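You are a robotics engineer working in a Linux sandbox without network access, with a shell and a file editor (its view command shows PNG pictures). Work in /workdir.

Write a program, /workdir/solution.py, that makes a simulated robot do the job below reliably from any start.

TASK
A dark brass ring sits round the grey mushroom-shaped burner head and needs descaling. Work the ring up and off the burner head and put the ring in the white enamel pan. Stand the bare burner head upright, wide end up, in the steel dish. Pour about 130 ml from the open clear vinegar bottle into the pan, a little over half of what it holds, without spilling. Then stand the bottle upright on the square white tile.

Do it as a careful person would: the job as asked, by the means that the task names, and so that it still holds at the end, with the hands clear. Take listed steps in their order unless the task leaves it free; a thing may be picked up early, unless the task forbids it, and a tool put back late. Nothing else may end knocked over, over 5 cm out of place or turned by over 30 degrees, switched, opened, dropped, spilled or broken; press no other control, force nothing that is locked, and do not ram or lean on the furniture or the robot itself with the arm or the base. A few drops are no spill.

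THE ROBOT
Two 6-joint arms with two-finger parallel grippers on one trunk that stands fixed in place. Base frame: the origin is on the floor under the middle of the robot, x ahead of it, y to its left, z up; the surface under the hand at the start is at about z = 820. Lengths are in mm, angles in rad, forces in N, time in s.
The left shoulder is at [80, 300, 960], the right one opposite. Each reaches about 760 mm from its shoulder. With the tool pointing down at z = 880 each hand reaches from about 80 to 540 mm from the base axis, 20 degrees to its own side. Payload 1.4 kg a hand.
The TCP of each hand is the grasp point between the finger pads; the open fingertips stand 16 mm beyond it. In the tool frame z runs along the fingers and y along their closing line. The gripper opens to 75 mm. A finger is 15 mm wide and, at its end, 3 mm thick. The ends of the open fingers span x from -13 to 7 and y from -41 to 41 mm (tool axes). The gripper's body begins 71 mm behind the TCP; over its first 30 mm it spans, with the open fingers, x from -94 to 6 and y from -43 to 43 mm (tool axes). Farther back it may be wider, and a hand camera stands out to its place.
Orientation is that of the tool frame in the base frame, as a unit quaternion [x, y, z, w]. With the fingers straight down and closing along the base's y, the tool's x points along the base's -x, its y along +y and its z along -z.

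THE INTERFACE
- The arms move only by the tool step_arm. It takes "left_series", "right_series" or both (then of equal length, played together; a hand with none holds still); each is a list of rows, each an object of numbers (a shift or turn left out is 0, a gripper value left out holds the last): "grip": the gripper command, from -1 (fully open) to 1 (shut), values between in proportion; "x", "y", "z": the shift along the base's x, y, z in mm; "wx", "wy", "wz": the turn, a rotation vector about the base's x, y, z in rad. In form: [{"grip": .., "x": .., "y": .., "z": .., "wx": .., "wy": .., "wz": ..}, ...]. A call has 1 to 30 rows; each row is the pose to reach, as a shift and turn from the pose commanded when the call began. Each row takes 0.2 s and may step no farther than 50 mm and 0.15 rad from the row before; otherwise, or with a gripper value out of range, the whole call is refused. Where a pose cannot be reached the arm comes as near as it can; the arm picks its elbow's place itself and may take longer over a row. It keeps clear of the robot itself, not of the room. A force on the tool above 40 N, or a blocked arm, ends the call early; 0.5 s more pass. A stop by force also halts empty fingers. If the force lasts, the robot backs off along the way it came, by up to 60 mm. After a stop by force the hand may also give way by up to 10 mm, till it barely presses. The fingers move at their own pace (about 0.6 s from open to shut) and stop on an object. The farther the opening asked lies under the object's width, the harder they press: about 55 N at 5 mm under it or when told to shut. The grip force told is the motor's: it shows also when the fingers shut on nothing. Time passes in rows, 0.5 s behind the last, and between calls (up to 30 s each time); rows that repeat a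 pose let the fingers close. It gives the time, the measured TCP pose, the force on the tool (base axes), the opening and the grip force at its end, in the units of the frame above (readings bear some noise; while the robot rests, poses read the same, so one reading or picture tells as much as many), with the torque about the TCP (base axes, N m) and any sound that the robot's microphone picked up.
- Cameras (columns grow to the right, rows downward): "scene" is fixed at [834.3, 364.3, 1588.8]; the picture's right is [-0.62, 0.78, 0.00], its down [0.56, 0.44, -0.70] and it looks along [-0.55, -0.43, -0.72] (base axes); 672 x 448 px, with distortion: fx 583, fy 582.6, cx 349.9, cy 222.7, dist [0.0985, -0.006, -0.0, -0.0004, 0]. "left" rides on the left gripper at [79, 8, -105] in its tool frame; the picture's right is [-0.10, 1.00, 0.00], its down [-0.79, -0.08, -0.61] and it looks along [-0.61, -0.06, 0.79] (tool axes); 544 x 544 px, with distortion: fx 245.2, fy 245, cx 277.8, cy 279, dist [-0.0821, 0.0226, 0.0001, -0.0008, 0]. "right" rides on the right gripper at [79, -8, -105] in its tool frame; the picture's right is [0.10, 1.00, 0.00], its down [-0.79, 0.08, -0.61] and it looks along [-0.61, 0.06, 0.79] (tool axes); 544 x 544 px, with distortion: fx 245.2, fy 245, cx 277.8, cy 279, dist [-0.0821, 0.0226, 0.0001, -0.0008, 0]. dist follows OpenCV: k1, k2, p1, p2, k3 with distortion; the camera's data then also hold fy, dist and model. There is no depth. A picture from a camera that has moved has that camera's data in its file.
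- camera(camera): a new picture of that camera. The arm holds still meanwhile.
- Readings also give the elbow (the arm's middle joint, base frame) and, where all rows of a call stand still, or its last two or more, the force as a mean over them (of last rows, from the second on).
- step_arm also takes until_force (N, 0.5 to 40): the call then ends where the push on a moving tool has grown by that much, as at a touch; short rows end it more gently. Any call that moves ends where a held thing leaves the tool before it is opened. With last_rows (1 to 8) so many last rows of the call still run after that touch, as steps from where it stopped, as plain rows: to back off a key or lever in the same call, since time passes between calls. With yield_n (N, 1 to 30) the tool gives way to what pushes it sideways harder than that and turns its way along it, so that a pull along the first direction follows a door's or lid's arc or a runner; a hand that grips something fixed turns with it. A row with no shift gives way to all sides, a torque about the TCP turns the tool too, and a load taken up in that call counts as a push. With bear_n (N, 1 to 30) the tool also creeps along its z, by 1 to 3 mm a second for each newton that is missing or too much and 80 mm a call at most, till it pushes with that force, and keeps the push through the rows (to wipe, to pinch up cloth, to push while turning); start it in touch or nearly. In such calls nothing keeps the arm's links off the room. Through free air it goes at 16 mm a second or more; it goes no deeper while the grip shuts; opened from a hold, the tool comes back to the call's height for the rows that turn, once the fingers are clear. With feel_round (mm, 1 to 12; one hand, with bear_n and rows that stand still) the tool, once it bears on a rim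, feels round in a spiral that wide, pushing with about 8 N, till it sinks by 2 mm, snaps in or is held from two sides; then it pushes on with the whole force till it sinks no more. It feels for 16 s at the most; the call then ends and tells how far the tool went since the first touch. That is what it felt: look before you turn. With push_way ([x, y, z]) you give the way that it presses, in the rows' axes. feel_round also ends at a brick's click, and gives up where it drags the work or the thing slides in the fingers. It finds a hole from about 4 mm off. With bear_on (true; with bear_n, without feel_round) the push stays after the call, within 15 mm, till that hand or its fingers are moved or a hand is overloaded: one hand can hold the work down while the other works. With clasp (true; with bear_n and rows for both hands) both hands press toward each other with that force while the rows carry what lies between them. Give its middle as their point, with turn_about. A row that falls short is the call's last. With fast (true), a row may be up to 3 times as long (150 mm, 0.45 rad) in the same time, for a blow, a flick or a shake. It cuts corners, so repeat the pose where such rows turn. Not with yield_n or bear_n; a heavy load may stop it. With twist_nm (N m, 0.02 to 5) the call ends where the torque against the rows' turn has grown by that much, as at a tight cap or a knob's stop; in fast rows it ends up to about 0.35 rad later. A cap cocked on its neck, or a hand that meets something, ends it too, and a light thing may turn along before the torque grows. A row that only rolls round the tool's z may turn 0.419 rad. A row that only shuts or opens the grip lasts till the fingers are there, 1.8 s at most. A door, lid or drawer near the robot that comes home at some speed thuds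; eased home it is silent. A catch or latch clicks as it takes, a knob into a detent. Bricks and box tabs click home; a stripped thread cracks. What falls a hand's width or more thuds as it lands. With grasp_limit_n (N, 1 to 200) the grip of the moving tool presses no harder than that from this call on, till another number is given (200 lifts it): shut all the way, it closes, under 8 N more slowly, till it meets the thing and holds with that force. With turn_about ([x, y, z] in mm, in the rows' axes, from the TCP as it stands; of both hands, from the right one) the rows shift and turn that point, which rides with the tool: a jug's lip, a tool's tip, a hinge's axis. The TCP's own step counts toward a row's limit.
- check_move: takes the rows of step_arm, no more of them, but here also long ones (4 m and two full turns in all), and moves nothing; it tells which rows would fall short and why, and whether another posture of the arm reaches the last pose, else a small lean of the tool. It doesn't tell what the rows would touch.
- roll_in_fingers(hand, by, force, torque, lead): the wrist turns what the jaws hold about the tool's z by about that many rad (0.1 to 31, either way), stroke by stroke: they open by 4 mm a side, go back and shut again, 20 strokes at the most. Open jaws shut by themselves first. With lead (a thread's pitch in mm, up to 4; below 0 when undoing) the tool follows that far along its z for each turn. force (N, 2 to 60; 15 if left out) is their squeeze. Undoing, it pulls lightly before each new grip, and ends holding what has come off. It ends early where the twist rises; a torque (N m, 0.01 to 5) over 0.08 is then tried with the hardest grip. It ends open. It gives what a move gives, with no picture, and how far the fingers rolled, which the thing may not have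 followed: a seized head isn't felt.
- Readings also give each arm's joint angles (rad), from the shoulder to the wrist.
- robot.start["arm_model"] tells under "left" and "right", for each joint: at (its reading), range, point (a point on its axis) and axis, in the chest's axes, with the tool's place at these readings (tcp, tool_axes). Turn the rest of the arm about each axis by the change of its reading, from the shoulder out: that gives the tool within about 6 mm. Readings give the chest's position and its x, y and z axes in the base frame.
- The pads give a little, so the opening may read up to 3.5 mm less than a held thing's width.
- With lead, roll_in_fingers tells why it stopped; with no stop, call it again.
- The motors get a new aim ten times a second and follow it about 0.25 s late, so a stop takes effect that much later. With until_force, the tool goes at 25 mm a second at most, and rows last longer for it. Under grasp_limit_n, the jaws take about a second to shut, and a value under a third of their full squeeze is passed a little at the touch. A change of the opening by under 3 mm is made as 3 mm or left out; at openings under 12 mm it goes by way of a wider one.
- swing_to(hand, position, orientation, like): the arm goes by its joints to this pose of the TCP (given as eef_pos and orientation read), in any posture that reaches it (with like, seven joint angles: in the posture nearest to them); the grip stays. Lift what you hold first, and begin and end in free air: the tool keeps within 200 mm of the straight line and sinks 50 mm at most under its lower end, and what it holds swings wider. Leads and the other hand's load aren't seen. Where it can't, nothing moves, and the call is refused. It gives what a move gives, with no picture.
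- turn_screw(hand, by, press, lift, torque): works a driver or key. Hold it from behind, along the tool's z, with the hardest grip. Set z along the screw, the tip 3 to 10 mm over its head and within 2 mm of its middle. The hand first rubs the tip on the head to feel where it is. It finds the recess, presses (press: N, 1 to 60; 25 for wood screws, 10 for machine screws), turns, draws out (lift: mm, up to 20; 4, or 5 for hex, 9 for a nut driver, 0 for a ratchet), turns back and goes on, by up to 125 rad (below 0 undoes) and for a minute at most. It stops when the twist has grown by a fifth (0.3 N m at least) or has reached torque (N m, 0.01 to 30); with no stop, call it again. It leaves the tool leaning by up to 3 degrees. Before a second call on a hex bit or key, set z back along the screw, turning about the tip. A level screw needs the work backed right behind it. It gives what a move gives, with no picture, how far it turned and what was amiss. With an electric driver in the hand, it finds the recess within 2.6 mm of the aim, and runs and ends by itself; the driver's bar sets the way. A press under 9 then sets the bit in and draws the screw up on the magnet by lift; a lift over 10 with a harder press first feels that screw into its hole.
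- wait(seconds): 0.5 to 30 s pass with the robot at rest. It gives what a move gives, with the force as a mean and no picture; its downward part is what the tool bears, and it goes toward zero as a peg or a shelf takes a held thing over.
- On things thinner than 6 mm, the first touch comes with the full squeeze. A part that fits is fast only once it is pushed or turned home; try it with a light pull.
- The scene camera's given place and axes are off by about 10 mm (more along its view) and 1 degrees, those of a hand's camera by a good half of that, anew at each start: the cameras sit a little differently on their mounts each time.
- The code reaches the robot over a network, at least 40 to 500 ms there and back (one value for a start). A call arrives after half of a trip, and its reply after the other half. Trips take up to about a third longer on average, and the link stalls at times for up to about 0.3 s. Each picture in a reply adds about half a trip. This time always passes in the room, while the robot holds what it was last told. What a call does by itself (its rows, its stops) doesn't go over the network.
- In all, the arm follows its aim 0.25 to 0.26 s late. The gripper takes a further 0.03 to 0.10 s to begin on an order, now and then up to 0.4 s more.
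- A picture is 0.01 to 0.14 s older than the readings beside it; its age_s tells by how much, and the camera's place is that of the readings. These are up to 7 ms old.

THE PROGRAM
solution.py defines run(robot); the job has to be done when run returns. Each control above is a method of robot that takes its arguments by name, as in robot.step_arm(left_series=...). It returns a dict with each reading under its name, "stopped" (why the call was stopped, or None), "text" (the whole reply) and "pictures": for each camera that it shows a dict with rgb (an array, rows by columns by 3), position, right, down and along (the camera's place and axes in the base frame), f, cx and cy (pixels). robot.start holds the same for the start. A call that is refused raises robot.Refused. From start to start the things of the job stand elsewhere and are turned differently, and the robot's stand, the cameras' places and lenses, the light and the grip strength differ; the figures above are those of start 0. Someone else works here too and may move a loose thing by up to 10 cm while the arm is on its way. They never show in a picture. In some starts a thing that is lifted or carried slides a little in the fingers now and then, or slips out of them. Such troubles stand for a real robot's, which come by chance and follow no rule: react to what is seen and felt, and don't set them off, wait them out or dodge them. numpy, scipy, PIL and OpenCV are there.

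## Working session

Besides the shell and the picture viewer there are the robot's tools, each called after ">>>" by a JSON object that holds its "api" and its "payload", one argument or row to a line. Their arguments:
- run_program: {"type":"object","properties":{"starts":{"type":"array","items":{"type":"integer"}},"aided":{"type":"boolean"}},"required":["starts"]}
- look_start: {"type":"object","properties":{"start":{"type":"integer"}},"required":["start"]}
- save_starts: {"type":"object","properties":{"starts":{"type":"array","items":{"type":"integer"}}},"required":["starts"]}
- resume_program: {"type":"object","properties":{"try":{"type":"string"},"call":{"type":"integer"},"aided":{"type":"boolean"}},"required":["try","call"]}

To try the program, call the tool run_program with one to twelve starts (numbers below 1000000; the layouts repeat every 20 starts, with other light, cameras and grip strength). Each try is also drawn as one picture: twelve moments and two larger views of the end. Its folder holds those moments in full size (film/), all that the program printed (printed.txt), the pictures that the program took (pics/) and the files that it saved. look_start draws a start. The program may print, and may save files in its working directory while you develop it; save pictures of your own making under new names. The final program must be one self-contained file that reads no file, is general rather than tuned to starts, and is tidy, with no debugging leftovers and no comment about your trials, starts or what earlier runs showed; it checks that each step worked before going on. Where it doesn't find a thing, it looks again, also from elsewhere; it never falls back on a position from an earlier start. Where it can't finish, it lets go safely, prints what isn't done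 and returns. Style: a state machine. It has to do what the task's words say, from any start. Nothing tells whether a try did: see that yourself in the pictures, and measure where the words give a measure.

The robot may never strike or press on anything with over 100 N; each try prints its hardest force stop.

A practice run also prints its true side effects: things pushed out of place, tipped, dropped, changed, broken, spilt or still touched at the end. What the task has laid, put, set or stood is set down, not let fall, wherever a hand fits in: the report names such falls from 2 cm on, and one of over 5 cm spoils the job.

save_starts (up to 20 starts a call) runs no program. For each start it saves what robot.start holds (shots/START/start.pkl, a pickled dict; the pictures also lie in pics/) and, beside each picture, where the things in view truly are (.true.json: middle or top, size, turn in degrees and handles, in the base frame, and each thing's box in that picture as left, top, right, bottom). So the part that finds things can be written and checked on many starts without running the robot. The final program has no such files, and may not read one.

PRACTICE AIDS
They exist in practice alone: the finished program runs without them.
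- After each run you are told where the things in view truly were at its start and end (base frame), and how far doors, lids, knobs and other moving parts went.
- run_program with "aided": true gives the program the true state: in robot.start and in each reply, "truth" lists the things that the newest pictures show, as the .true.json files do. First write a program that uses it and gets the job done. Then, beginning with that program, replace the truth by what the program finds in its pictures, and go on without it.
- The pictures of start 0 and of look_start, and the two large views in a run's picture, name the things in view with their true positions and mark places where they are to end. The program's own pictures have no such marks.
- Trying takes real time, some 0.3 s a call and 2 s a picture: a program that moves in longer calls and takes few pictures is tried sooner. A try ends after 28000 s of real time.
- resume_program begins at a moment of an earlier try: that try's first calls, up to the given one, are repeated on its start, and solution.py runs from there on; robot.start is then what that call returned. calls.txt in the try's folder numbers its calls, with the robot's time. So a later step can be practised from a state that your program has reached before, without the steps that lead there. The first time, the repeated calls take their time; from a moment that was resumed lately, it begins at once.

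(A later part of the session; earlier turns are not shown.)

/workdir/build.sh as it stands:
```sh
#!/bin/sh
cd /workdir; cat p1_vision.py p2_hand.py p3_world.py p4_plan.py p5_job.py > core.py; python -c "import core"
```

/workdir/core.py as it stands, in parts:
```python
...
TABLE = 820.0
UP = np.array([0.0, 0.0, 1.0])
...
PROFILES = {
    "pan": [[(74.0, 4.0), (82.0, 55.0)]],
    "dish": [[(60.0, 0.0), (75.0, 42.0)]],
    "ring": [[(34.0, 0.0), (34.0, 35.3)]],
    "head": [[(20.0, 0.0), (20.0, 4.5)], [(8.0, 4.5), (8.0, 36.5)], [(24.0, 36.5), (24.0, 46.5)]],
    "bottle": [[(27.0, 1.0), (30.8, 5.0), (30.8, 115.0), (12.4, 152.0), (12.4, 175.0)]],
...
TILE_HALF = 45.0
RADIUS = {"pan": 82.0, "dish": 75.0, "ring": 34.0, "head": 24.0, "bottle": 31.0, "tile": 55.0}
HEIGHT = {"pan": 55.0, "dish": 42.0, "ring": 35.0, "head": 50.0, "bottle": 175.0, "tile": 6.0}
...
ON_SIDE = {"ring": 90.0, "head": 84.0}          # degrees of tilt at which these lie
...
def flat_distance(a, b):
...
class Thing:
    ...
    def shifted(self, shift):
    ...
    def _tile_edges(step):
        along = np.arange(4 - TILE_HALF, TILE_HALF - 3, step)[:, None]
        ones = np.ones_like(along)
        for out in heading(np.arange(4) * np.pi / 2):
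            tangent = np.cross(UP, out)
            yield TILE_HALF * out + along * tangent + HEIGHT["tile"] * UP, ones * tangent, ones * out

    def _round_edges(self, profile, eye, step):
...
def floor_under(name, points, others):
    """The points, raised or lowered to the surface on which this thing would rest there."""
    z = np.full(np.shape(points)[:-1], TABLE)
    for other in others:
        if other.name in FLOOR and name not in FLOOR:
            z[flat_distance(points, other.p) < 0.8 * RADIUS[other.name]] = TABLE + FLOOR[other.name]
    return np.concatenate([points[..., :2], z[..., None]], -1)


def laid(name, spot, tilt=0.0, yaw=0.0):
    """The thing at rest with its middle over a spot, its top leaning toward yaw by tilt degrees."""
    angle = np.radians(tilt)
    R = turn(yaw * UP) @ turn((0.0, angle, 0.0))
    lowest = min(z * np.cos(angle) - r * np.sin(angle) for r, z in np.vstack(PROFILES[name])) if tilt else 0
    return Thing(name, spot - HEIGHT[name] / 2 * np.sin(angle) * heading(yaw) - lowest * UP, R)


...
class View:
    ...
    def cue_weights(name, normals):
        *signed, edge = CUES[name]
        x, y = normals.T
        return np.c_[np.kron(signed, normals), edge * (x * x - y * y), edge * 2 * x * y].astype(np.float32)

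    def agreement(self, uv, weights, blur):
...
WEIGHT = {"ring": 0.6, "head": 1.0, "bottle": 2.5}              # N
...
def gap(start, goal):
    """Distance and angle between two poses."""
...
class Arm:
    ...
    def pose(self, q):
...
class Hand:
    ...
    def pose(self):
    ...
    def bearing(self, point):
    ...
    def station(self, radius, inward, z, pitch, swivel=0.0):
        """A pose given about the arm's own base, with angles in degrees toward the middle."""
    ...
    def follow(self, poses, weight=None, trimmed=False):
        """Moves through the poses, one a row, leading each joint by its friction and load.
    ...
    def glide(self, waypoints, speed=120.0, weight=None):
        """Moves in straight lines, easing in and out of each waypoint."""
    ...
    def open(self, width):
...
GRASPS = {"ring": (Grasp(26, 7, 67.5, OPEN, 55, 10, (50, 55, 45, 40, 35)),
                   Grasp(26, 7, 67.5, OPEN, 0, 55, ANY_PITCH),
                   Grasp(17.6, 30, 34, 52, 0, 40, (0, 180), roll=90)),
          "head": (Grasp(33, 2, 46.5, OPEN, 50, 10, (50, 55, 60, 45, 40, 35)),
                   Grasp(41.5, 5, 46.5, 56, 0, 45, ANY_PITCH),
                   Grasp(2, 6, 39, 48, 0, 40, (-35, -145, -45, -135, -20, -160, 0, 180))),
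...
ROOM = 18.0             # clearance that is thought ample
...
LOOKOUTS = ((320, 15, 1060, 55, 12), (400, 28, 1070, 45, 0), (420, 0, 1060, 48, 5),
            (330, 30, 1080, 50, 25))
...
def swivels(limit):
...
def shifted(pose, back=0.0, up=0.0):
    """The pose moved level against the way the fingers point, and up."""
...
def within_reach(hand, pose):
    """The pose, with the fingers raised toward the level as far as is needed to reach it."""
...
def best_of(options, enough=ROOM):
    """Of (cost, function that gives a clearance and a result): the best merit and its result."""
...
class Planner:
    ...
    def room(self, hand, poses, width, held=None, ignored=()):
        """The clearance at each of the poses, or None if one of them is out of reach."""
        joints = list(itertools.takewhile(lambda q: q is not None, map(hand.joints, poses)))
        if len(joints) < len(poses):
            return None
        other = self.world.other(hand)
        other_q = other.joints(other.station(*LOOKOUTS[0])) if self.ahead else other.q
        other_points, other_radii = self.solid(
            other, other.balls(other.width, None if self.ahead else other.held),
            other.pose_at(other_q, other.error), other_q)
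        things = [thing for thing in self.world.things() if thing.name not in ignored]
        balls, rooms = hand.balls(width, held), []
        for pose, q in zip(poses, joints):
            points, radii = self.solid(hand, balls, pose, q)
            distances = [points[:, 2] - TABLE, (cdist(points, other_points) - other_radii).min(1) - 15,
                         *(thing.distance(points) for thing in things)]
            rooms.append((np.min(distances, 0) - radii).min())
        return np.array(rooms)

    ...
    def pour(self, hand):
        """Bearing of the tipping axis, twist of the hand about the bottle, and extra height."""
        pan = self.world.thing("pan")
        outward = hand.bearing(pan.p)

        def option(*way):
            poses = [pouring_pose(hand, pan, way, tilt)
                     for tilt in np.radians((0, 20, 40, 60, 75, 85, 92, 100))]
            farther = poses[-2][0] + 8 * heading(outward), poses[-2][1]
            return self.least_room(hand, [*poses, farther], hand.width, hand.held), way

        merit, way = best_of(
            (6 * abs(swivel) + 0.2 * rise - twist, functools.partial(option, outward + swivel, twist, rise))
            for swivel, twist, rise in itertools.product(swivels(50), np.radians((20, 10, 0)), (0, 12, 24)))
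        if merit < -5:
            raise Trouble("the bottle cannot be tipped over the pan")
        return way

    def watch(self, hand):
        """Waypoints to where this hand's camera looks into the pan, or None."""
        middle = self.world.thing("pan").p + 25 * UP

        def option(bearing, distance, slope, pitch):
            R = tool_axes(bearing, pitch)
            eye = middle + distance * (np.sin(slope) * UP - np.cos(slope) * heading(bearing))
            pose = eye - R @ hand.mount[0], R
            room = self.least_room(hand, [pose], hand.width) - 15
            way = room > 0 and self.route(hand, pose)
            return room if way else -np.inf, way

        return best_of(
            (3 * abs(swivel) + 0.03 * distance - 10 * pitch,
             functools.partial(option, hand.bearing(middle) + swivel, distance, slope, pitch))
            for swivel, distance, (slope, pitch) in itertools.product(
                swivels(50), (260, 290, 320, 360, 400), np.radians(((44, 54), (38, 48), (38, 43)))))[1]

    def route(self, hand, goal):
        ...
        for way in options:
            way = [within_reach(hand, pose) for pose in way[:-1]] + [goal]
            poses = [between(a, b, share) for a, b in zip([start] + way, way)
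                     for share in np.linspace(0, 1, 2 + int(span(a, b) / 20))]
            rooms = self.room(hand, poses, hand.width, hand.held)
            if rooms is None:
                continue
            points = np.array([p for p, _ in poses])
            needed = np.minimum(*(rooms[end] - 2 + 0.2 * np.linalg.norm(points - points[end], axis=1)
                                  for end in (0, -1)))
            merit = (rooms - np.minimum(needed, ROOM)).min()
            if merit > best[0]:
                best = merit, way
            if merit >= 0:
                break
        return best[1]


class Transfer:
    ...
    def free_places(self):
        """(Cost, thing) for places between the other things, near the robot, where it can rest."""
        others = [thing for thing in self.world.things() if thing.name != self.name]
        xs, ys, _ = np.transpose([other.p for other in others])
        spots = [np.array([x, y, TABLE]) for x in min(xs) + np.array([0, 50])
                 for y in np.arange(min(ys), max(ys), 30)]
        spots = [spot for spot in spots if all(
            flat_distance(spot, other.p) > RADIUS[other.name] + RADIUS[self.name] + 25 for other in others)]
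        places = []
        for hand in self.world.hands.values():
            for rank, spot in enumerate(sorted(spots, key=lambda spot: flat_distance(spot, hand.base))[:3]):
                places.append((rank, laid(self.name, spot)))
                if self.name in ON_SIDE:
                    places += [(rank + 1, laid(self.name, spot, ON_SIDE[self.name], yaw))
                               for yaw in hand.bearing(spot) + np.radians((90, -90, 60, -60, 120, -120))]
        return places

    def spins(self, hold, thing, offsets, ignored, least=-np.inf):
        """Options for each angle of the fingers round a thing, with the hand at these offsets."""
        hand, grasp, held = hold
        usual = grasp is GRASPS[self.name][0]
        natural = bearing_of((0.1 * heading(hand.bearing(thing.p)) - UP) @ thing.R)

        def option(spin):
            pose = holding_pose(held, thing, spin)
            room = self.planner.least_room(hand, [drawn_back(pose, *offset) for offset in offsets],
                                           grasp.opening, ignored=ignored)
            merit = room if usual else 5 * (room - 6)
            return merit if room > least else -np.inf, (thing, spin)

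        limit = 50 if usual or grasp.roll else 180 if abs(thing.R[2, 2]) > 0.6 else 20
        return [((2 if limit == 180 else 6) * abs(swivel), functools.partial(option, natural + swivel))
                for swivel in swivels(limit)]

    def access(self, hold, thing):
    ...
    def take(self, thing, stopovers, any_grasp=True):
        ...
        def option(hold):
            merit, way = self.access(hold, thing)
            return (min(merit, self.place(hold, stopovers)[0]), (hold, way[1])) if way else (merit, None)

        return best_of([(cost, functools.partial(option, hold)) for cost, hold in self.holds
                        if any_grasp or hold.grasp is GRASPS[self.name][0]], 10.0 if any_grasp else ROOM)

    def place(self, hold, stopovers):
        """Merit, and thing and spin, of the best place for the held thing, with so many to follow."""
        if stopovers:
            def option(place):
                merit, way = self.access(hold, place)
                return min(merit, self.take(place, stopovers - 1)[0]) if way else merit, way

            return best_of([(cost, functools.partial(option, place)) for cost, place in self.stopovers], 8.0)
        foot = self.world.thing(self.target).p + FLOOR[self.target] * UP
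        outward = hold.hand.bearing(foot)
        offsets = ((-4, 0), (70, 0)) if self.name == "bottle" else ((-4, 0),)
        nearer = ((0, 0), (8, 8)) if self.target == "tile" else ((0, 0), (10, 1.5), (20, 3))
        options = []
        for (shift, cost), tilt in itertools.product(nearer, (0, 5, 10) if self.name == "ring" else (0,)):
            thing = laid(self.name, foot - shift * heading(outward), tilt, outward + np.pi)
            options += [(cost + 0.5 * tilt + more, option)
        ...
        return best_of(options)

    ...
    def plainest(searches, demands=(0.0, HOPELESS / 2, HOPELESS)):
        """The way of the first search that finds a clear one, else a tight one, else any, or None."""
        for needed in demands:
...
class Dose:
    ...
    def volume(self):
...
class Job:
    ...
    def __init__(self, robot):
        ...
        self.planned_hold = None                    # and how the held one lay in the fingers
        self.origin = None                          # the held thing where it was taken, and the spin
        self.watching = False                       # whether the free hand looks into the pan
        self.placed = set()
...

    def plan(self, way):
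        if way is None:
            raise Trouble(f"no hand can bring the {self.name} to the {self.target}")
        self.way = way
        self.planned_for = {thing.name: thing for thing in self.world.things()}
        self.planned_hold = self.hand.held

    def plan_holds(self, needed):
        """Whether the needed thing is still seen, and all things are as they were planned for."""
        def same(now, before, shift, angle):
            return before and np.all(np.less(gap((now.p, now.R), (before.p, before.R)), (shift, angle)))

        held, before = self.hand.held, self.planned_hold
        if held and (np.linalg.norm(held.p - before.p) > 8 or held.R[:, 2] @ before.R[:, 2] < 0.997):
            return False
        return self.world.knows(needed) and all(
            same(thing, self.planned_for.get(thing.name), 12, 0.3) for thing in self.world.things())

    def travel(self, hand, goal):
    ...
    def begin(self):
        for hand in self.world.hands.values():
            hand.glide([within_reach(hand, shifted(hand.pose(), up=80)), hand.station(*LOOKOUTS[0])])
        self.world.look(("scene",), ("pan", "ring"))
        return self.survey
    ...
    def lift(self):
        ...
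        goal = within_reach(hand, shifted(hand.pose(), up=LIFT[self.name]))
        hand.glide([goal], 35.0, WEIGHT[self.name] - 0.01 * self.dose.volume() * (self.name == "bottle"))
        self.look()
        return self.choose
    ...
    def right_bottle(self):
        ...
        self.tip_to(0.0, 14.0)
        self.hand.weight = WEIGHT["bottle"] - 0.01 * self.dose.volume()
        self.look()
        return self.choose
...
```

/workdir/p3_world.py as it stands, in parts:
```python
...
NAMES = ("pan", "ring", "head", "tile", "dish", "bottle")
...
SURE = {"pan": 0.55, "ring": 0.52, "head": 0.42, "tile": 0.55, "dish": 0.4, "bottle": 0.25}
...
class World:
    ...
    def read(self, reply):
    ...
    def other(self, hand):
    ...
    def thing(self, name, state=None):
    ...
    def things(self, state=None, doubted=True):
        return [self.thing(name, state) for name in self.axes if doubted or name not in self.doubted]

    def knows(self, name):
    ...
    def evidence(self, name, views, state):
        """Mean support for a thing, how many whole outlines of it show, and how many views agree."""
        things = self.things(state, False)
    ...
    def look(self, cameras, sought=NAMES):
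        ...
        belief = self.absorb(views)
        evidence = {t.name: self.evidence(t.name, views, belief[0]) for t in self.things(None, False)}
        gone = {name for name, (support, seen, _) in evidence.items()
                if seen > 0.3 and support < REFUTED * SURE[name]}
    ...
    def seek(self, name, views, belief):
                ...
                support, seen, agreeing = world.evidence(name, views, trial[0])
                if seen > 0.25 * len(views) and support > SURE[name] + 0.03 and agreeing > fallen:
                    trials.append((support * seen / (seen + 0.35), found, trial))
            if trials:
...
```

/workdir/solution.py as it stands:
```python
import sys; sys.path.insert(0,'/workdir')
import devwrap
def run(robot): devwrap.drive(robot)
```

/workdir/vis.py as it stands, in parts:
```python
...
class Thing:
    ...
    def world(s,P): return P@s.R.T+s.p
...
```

View /workdir/start0/pics/000_scene.png

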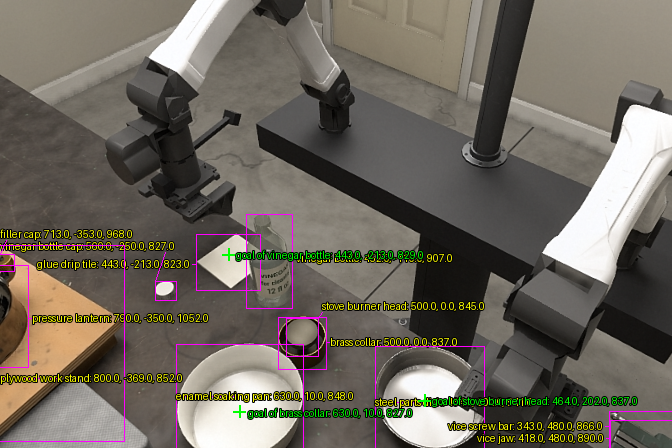

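```bash
cd /workdir; python layouts.py | cut -c1-220 | head -44
```

```text
0 [500.   0.] pan[130, 10] dish[-36, 202] bottle[-48, -110] tile[-57, -213] cap[60, -250] [ -0.   0. 960.] [ 834.  364. 1589.]
1 [500.   0.] pan[130, 10] dish[64, 201] bottle[71, -153] tile[-47, -113] cap[60, -250] [  0.   0. 960.] [ 848. -360. 1570.]
2 [500.   0.] pan[130, 10] dish[5, 202] bottle[82, -169] tile[-27, -273] cap[60, -250] [  0.   0. 960.] [1032. -435. 1413.]
3 [550.   0.] pan[130, 10] dish[-56, 136] bottle[30, -161] tile[-82, -185] cap[60, -250] [ -0.  -0. 960.] [ 913. -454. 1480.]
4 [550.   0.] pan[130, 10] dish[66, 201] bottle[91, -172] tile[-52, -222] cap[60, -250] [ -0.   0. 960.] [1013.  -66. 1604.]
5 [550.   0.] pan[130, 10] dish[8, 209] bottle[29, -163] tile[-84, -130] cap[60, -250] [ -0.   0. 960.] [ 276. -406. 1644.]
6 [500.  50.] pan[130, 10] dish[30, 170] bottle[80, -161] tile[-79, -223] cap[60, -250] [  0.   0. 960.] [1124.  -31. 1380.]
7 [450. -50.] pan[130, 10] dish[-61, 135] bottle[87, -163] tile[-39, -239] cap[60, -250] [  0.   0. 960.] [ 128.  455. 1615.]
8 [550. -50.] pan[130, 10] dish[42, 187] bottle[70, -153] tile[-44, -194] cap[60, -250] [  0.  -0. 960.] [ 260.  508. 1610.]
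9 [ 550. -100.] pan[130, 10] dish[-58, 124] bottle[105, -136] tile[-64, -191] cap[60, -250] [  0.  -0. 960.] [ 901. -586. 1474.]
10 [500.   0.] pan[130, 10] dish[-11, 186] bottle[101, -164] tile[-78, -264] cap[60, -250] [  0.   0. 960.] [ 522.  493. 1636.]
11 [450.   0.] pan[130, 10] dish[1, 207] bottle[123, -129] tile[-75, -160] cap[60, -250] [  0.   0. 960.] [1035.  623. 1683.]
12 [450.   0.] pan[130, 10] dish[30, 199] bottle[73, -168] tile[-83, -210] cap[60, -250] [  0.  -0. 960.] [ 792.  259. 1637.]
13 [550. -50.] pan[130, 10] dish[-5, 205] bottle[71, -126] tile[-60, -227] cap[60, -250] [ -0.   0. 960.] [ 668.  619. 1524.]
14 [500. -50.] pan[130, 10] dish[-48, 187] bottle[101, -182] tile[-59, -148] cap[60, -250] [  0.   0. 960.] [1034. -214. 1480.]
15 [ 500. -100.] pan[130, 10] dish[-60, 197] bottle[112, -130] tile[-39, -223] cap[60, -250] [ -0.   0. 960.] [1046.   16. 1538.]
16 [500.   0.] pan[130, 10] dish[-58, 188] bottle[69, -167] tile[-82, -162] cap[60, -250] [  0.  -0. 960.] [ 933.  167. 1577.]
17 [500. -50.] pan[130, 10] dish[31, 201] bottle[99, -118] tile[-57, -133] cap[60, -250] [ -0.  -0. 960.] [ 829.  404. 1553.]
18 [ 550. -100.] pan[130, 10] dish[-59, 164] bottle[78, -186] tile[-87, -203] cap[60, -250] [ -0.  -0. 960.] [1073.  369. 1453.]
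19 [450. -50.] pan[130, 10] dish[-1, 210] bottle[54, -151] tile[-66, -214] cap[60, -250] [ -0.  -0. 960.] [ 837.  141. 1671.]
ring [  0.   0. 837.] [70.0, 67.0, 35.0] -90.0
pan [130.  10. 848.] [164.0, 160.0, 55.0] -90.0
head [  0.   0. 845.] [48.0, 48.0, 50.0] -90.0
dish [ 64. 201. 841.] [150.0, 146.0, 42.0] 173.0
bottle [  71. -153.  907.] [62.0, 62.0, 175.0] 160.0
tile [ -47. -113.  823.] [90.0, 90.0, 6.0] 99.0
cap [  60. -250.  827.] [30.0, 30.0, 14.0] -90.0
  File "/workdir/layouts.py", line 14, in <module>
    for n,t in T.items(): print(n,np.array(t['centre'])-b,t['size'],t.get('yaw'))
                                                          ~^^^^^^^^
KeyError: 'size'
```

```bash
cd /workdir; cat > /tmp/tidy.py <<'EOF'
import re
def sub(f,*pairs):
    s=open(f).read()
    for a,b in pairs:
        assert s.count(a)==1,(f,a,s.count(a))
        s=s.replace(a,b)
    open(f,'w').write(s)
sub('p1_vision.py',
("""            yield TILE_HALF * out + along * tangent + HEIGHT["tile"] * UP, ones * tangent, ones * out
""","""            middle = TILE_HALF * out + HEIGHT["tile"] * UP
            yield middle + along * tangent, ones * tangent, ones * out
"""),
("""    lowest = min(z * np.cos(angle) - r * np.sin(angle) for r, z in np.vstack(PROFILES[name])) if tilt else 0
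""","""    lowest = min(np.vstack(PROFILES[name]) @ (-np.sin(angle), np.cos(angle))) if tilt else 0.0
"""),
("""        return np.c_[np.kron(signed, normals), edge * (x * x - y * y), edge * 2 * x * y].astype(np.float32)
""","""        doubled = np.c_[x * x - y * y, 2 * x * y]
        return np.c_[np.kron(signed, normals), edge * doubled].astype(np.float32)
"""))
sub('p3_world.py',
("""        return [self.thing(name, state) for name in self.axes if doubted or name not in self.doubted]
""","""        return [self.thing(name, state) for name in self.axes if doubted or self.knows(name)]
"""),
('''"""Mean support for a thing, how many whole outlines of it show, and how many views agree."""''',
 '''"""Mean support for a thing, how many whole outlines of it show, how many views agree."""'''),
("""        evidence = {t.name: self.evidence(t.name, views, belief[0]) for t in self.things(None, False)}
""","""        evidence = {name: self.evidence(name, views, belief[0]) for name in filter(self.knows, NAMES)}
""".replace("{name: self.evidence(name, views, belief[0]) for name in filter(self.knows, NAMES)}","{name: self.evidence(name, views, belief[0])\n                    for name in NAMES if self.knows(name)}")),
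("""                if seen > 0.25 * len(views) and support > SURE[name] + 0.03 and agreeing > fallen:
""","""                if (seen > 0.25 * len(views) and support > SURE[name] + 0.03
                        and agreeing >= (2 if fallen else 1)):
"""))
sub('p4_plan.py',
("""            distances = [points[:, 2] - TABLE, (cdist(points, other_points) - other_radii).min(1) - 15,
                         *(thing.distance(points) for thing in things)]
""","""            to_other = (cdist(points, other_points) - other_radii).min(1) - 15
            distances = [points[:, 2] - TABLE, to_other, *(t.distance(points) for t in things)]
"""),
("""        merit, way = best_of(
            (6 * abs(swivel) + 0.2 * rise - twist, functools.partial(option, outward + swivel, twist, rise))
            for swivel, twist, rise in itertools.product(swivels(50), np.radians((20, 10, 0)), (0, 12, 24)))
""","""        ways = itertools.product(swivels(50), np.radians((20, 10, 0)), (0, 12, 24))
        merit, way = best_of((6 * abs(swivel) + 0.2 * rise - twist,
                              functools.partial(option, outward + swivel, twist, rise))
                             for swivel, twist, rise in ways)
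"""),
("""        return best_of(
            (3 * abs(swivel) + 0.03 * distance - 10 * pitch,
             functools.partial(option, hand.bearing(middle) + swivel, distance, slope, pitch))
            for swivel, distance, (slope, pitch) in itertools.product(
                swivels(50), (260, 290, 320, 360, 400), np.radians(((44, 54), (38, 48), (38, 43)))))[1]
""","""        ways = itertools.product(swivels(50), (260, 290, 320, 360, 400),
                                 np.radians(((44, 54), (38, 48), (38, 43))))
        return best_of(
            (3 * abs(swivel) + 0.03 * distance - 10 * pitch,
             functools.partial(option, hand.bearing(middle) + swivel, distance, slope, pitch))
            for swivel, distance, (slope, pitch) in ways)[1]
"""),
("""            needed = np.minimum(*(rooms[end] - 2 + 0.2 * np.linalg.norm(points - points[end], axis=1)
                                  for end in (0, -1)))
""","""            needed = (rooms[[0, -1]] - 2 + 0.2 * cdist(points, points[[0, -1]])).min(1)
"""),
("""        spots = [spot for spot in spots if all(
            flat_distance(spot, other.p) > RADIUS[other.name] + RADIUS[self.name] + 25 for other in others)]
        places = []
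        for hand in self.world.hands.values():
            for rank, spot in enumerate(sorted(spots, key=lambda spot: flat_distance(spot, hand.base))[:3]):
                places.append((rank, laid(self.name, spot)))
                if self.name in ON_SIDE:
                    places += [(rank + 1, laid(self.name, spot, ON_SIDE[self.name], yaw))
                               for yaw in hand.bearing(spot) + np.radians((90, -90, 60, -60, 120, -120))]
""","""        for other in others:
            room = RADIUS[other.name] + RADIUS[self.name] + 25
            spots = [spot for spot in spots if flat_distance(spot, other.p) > room]
        places = []
        for hand in self.world.hands.values():
            nearest = heapq.nsmallest(3, spots, functools.partial(flat_distance, hand.base))
            for rank, spot in enumerate(nearest):
                places.append((rank, laid(self.name, spot)))
                if self.name in ON_SIDE:
                    yaws = hand.bearing(spot) + np.radians((90, -90, 60, -60, 120, -120))
                    places += [(rank + 1, laid(self.name, spot, ON_SIDE[self.name], yaw))
                               for yaw in yaws]
"""),
("""        return [((2 if limit == 180 else 6) * abs(swivel), functools.partial(option, natural + swivel))
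                for swivel in swivels(limit)]
""","""        cost = 2 if limit == 180 else 6
        return [(cost * abs(swivel), functools.partial(option, natural + swivel))
                for swivel in swivels(limit)]
"""),
("""            return (min(merit, self.place(hold, stopovers)[0]), (hold, way[1])) if way else (merit, None)

        return best_of([(cost, functools.partial(option, hold)) for cost, hold in self.holds
                        if any_grasp or hold.grasp is GRASPS[self.name][0]], 10.0 if any_grasp else ROOM)
""","""            if way is None:
                return merit, None
            return min(merit, self.place(hold, stopovers)[0]), (hold, way[1])

        options = [(cost, functools.partial(option, hold)) for cost, hold in self.holds
                   if any_grasp or hold.grasp is GRASPS[self.name][0]]
        return best_of(options, 10.0 if any_grasp else ROOM)
"""),
('''"""Merit, and thing and spin, of the best place for the held thing, with so many to follow."""''',
 '''"""Merit, and thing and spin, of the best place to set down, with so many to follow."""'''),
("""            return best_of([(cost, functools.partial(option, place)) for cost, place in self.stopovers], 8.0)
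""","""            return best_of([(cost, functools.partial(option, place))
                            for cost, place in self.stopovers], 8.0)
"""),
("""        options = []
        for (shift, cost), tilt in itertools.product(nearer, (0, 5, 10) if self.name == "ring" else (0,)):
""","""        tilts = (0, 5, 10) if self.name == "ring" else (0,)
        options = []
        for (shift, cost), tilt in itertools.product(nearer, tilts):
"""),
('''"""The way of the first search that finds a clear one, else a tight one, else any, or None."""''',
 '''"""The first clear way that one of the searches finds, else a tight one, or None."""'''))
sub('p5_job.py',
("""        self.origin = None                          # the held thing where it was taken, and the spin
""","""        self.origin = None                          # the held thing as it stood, and the spin
"""),
("""            return before and np.all(np.less(gap((now.p, now.R), (before.p, before.R)), (shift, angle)))
""" if False else """        def same(now, before, shift, angle):
            return before and np.all(np.less(gap((now.p, now.R), (before.p, before.R)), (shift, angle)))

        held, before = self.hand.held, self.planned_hold
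        if held and (np.linalg.norm(held.p - before.p) > 8 or held.R[:, 2] @ before.R[:, 2] < 0.997):
            return False
        return self.world.knows(needed) and all(
            same(thing, self.planned_for.get(thing.name), 12, 0.3) for thing in self.world.things())
""","""        def same(now, then):
            return then and np.all(np.less(gap((now.p, now.R), (then.p, then.R)), (12.0, 0.3)))

        def same_hold(now, then):
            return np.linalg.norm(now.p - then.p) < 8 and now.R[:, 2] @ then.R[:, 2] > 0.997

        if self.hand.held and not same_hold(self.hand.held, self.planned_hold):
            return False
        return self.world.knows(needed) and all(
            same(thing, self.planned_for.get(thing.name)) for thing in self.world.things())
"""),
("""            hand.glide([within_reach(hand, shifted(hand.pose(), up=80)), hand.station(*LOOKOUTS[0])])
""","""            raised = within_reach(hand, shifted(hand.pose(), up=80))
            hand.glide([raised, hand.station(*LOOKOUTS[0])])
"""),
("""        hand.glide([goal], 35.0, WEIGHT[self.name] - 0.01 * self.dose.volume() * (self.name == "bottle"))
""","""        hand.glide([goal], 35.0, self.weight())
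"""),
("""        self.hand.weight = WEIGHT["bottle"] - 0.01 * self.dose.volume()
""","""        self.hand.weight = self.weight()
"""),
("""    def plan(self, way):
""","""    def weight(self):
        poured = self.dose.volume() if self.name == "bottle" else 0.0
        return WEIGHT[self.name] - 0.01 * poured

    def plan(self, way):
"""))
EOF
python /tmp/tidy.py && ./build.sh && awk 'length>100{print FILENAME": "FNR": "length}' core.py; python - <<'EOF'
import ast,re,collections
src=open('/workdir/core.py').read();t=ast.parse(src)
names=set()
for n in ast.walk(t):
    if isinstance(n,(ast.FunctionDef,ast.ClassDef)):names.add(n.name)
    if isinstance(n,ast.Import):names|={a.asname or a.name for a in n.names}
    if isinstance(n,ast.ImportFrom):names|={a.name for a in n.names}
    if isinstance(n,ast.Name) and isinstance(n.ctx,ast.Store):names.add(n.id)
    if isinstance(n,ast.Attribute) and isinstance(n.ctx,ast.Store):names.add(n.attr)
    if isinstance(n,ast.arg):names.add(n.arg)
for n in sorted(names):
    if len(re.findall(r'\b'+n+r'\b',src))<2:print('once:',n)
# unused locals
for f in ast.walk(t):
    if isinstance(f,ast.FunctionDef):
        st={n.id for n in ast.walk(f) if isinstance(n,ast.Name) and isinstance(n.ctx,ast.Store)}|{a.arg for a in f.args.args}
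        ld={n.id for n in ast.walk(f) if isinstance(n,ast.Name) and isinstance(n.ctx,ast.Load)}
        u=st-ld-{'_','self'}
        if u:print(f.name,u)
EOF
```

```text
(no output)
```

```bash
cd /workdir; cp core.py solution.py
```

```text
(no output)
```

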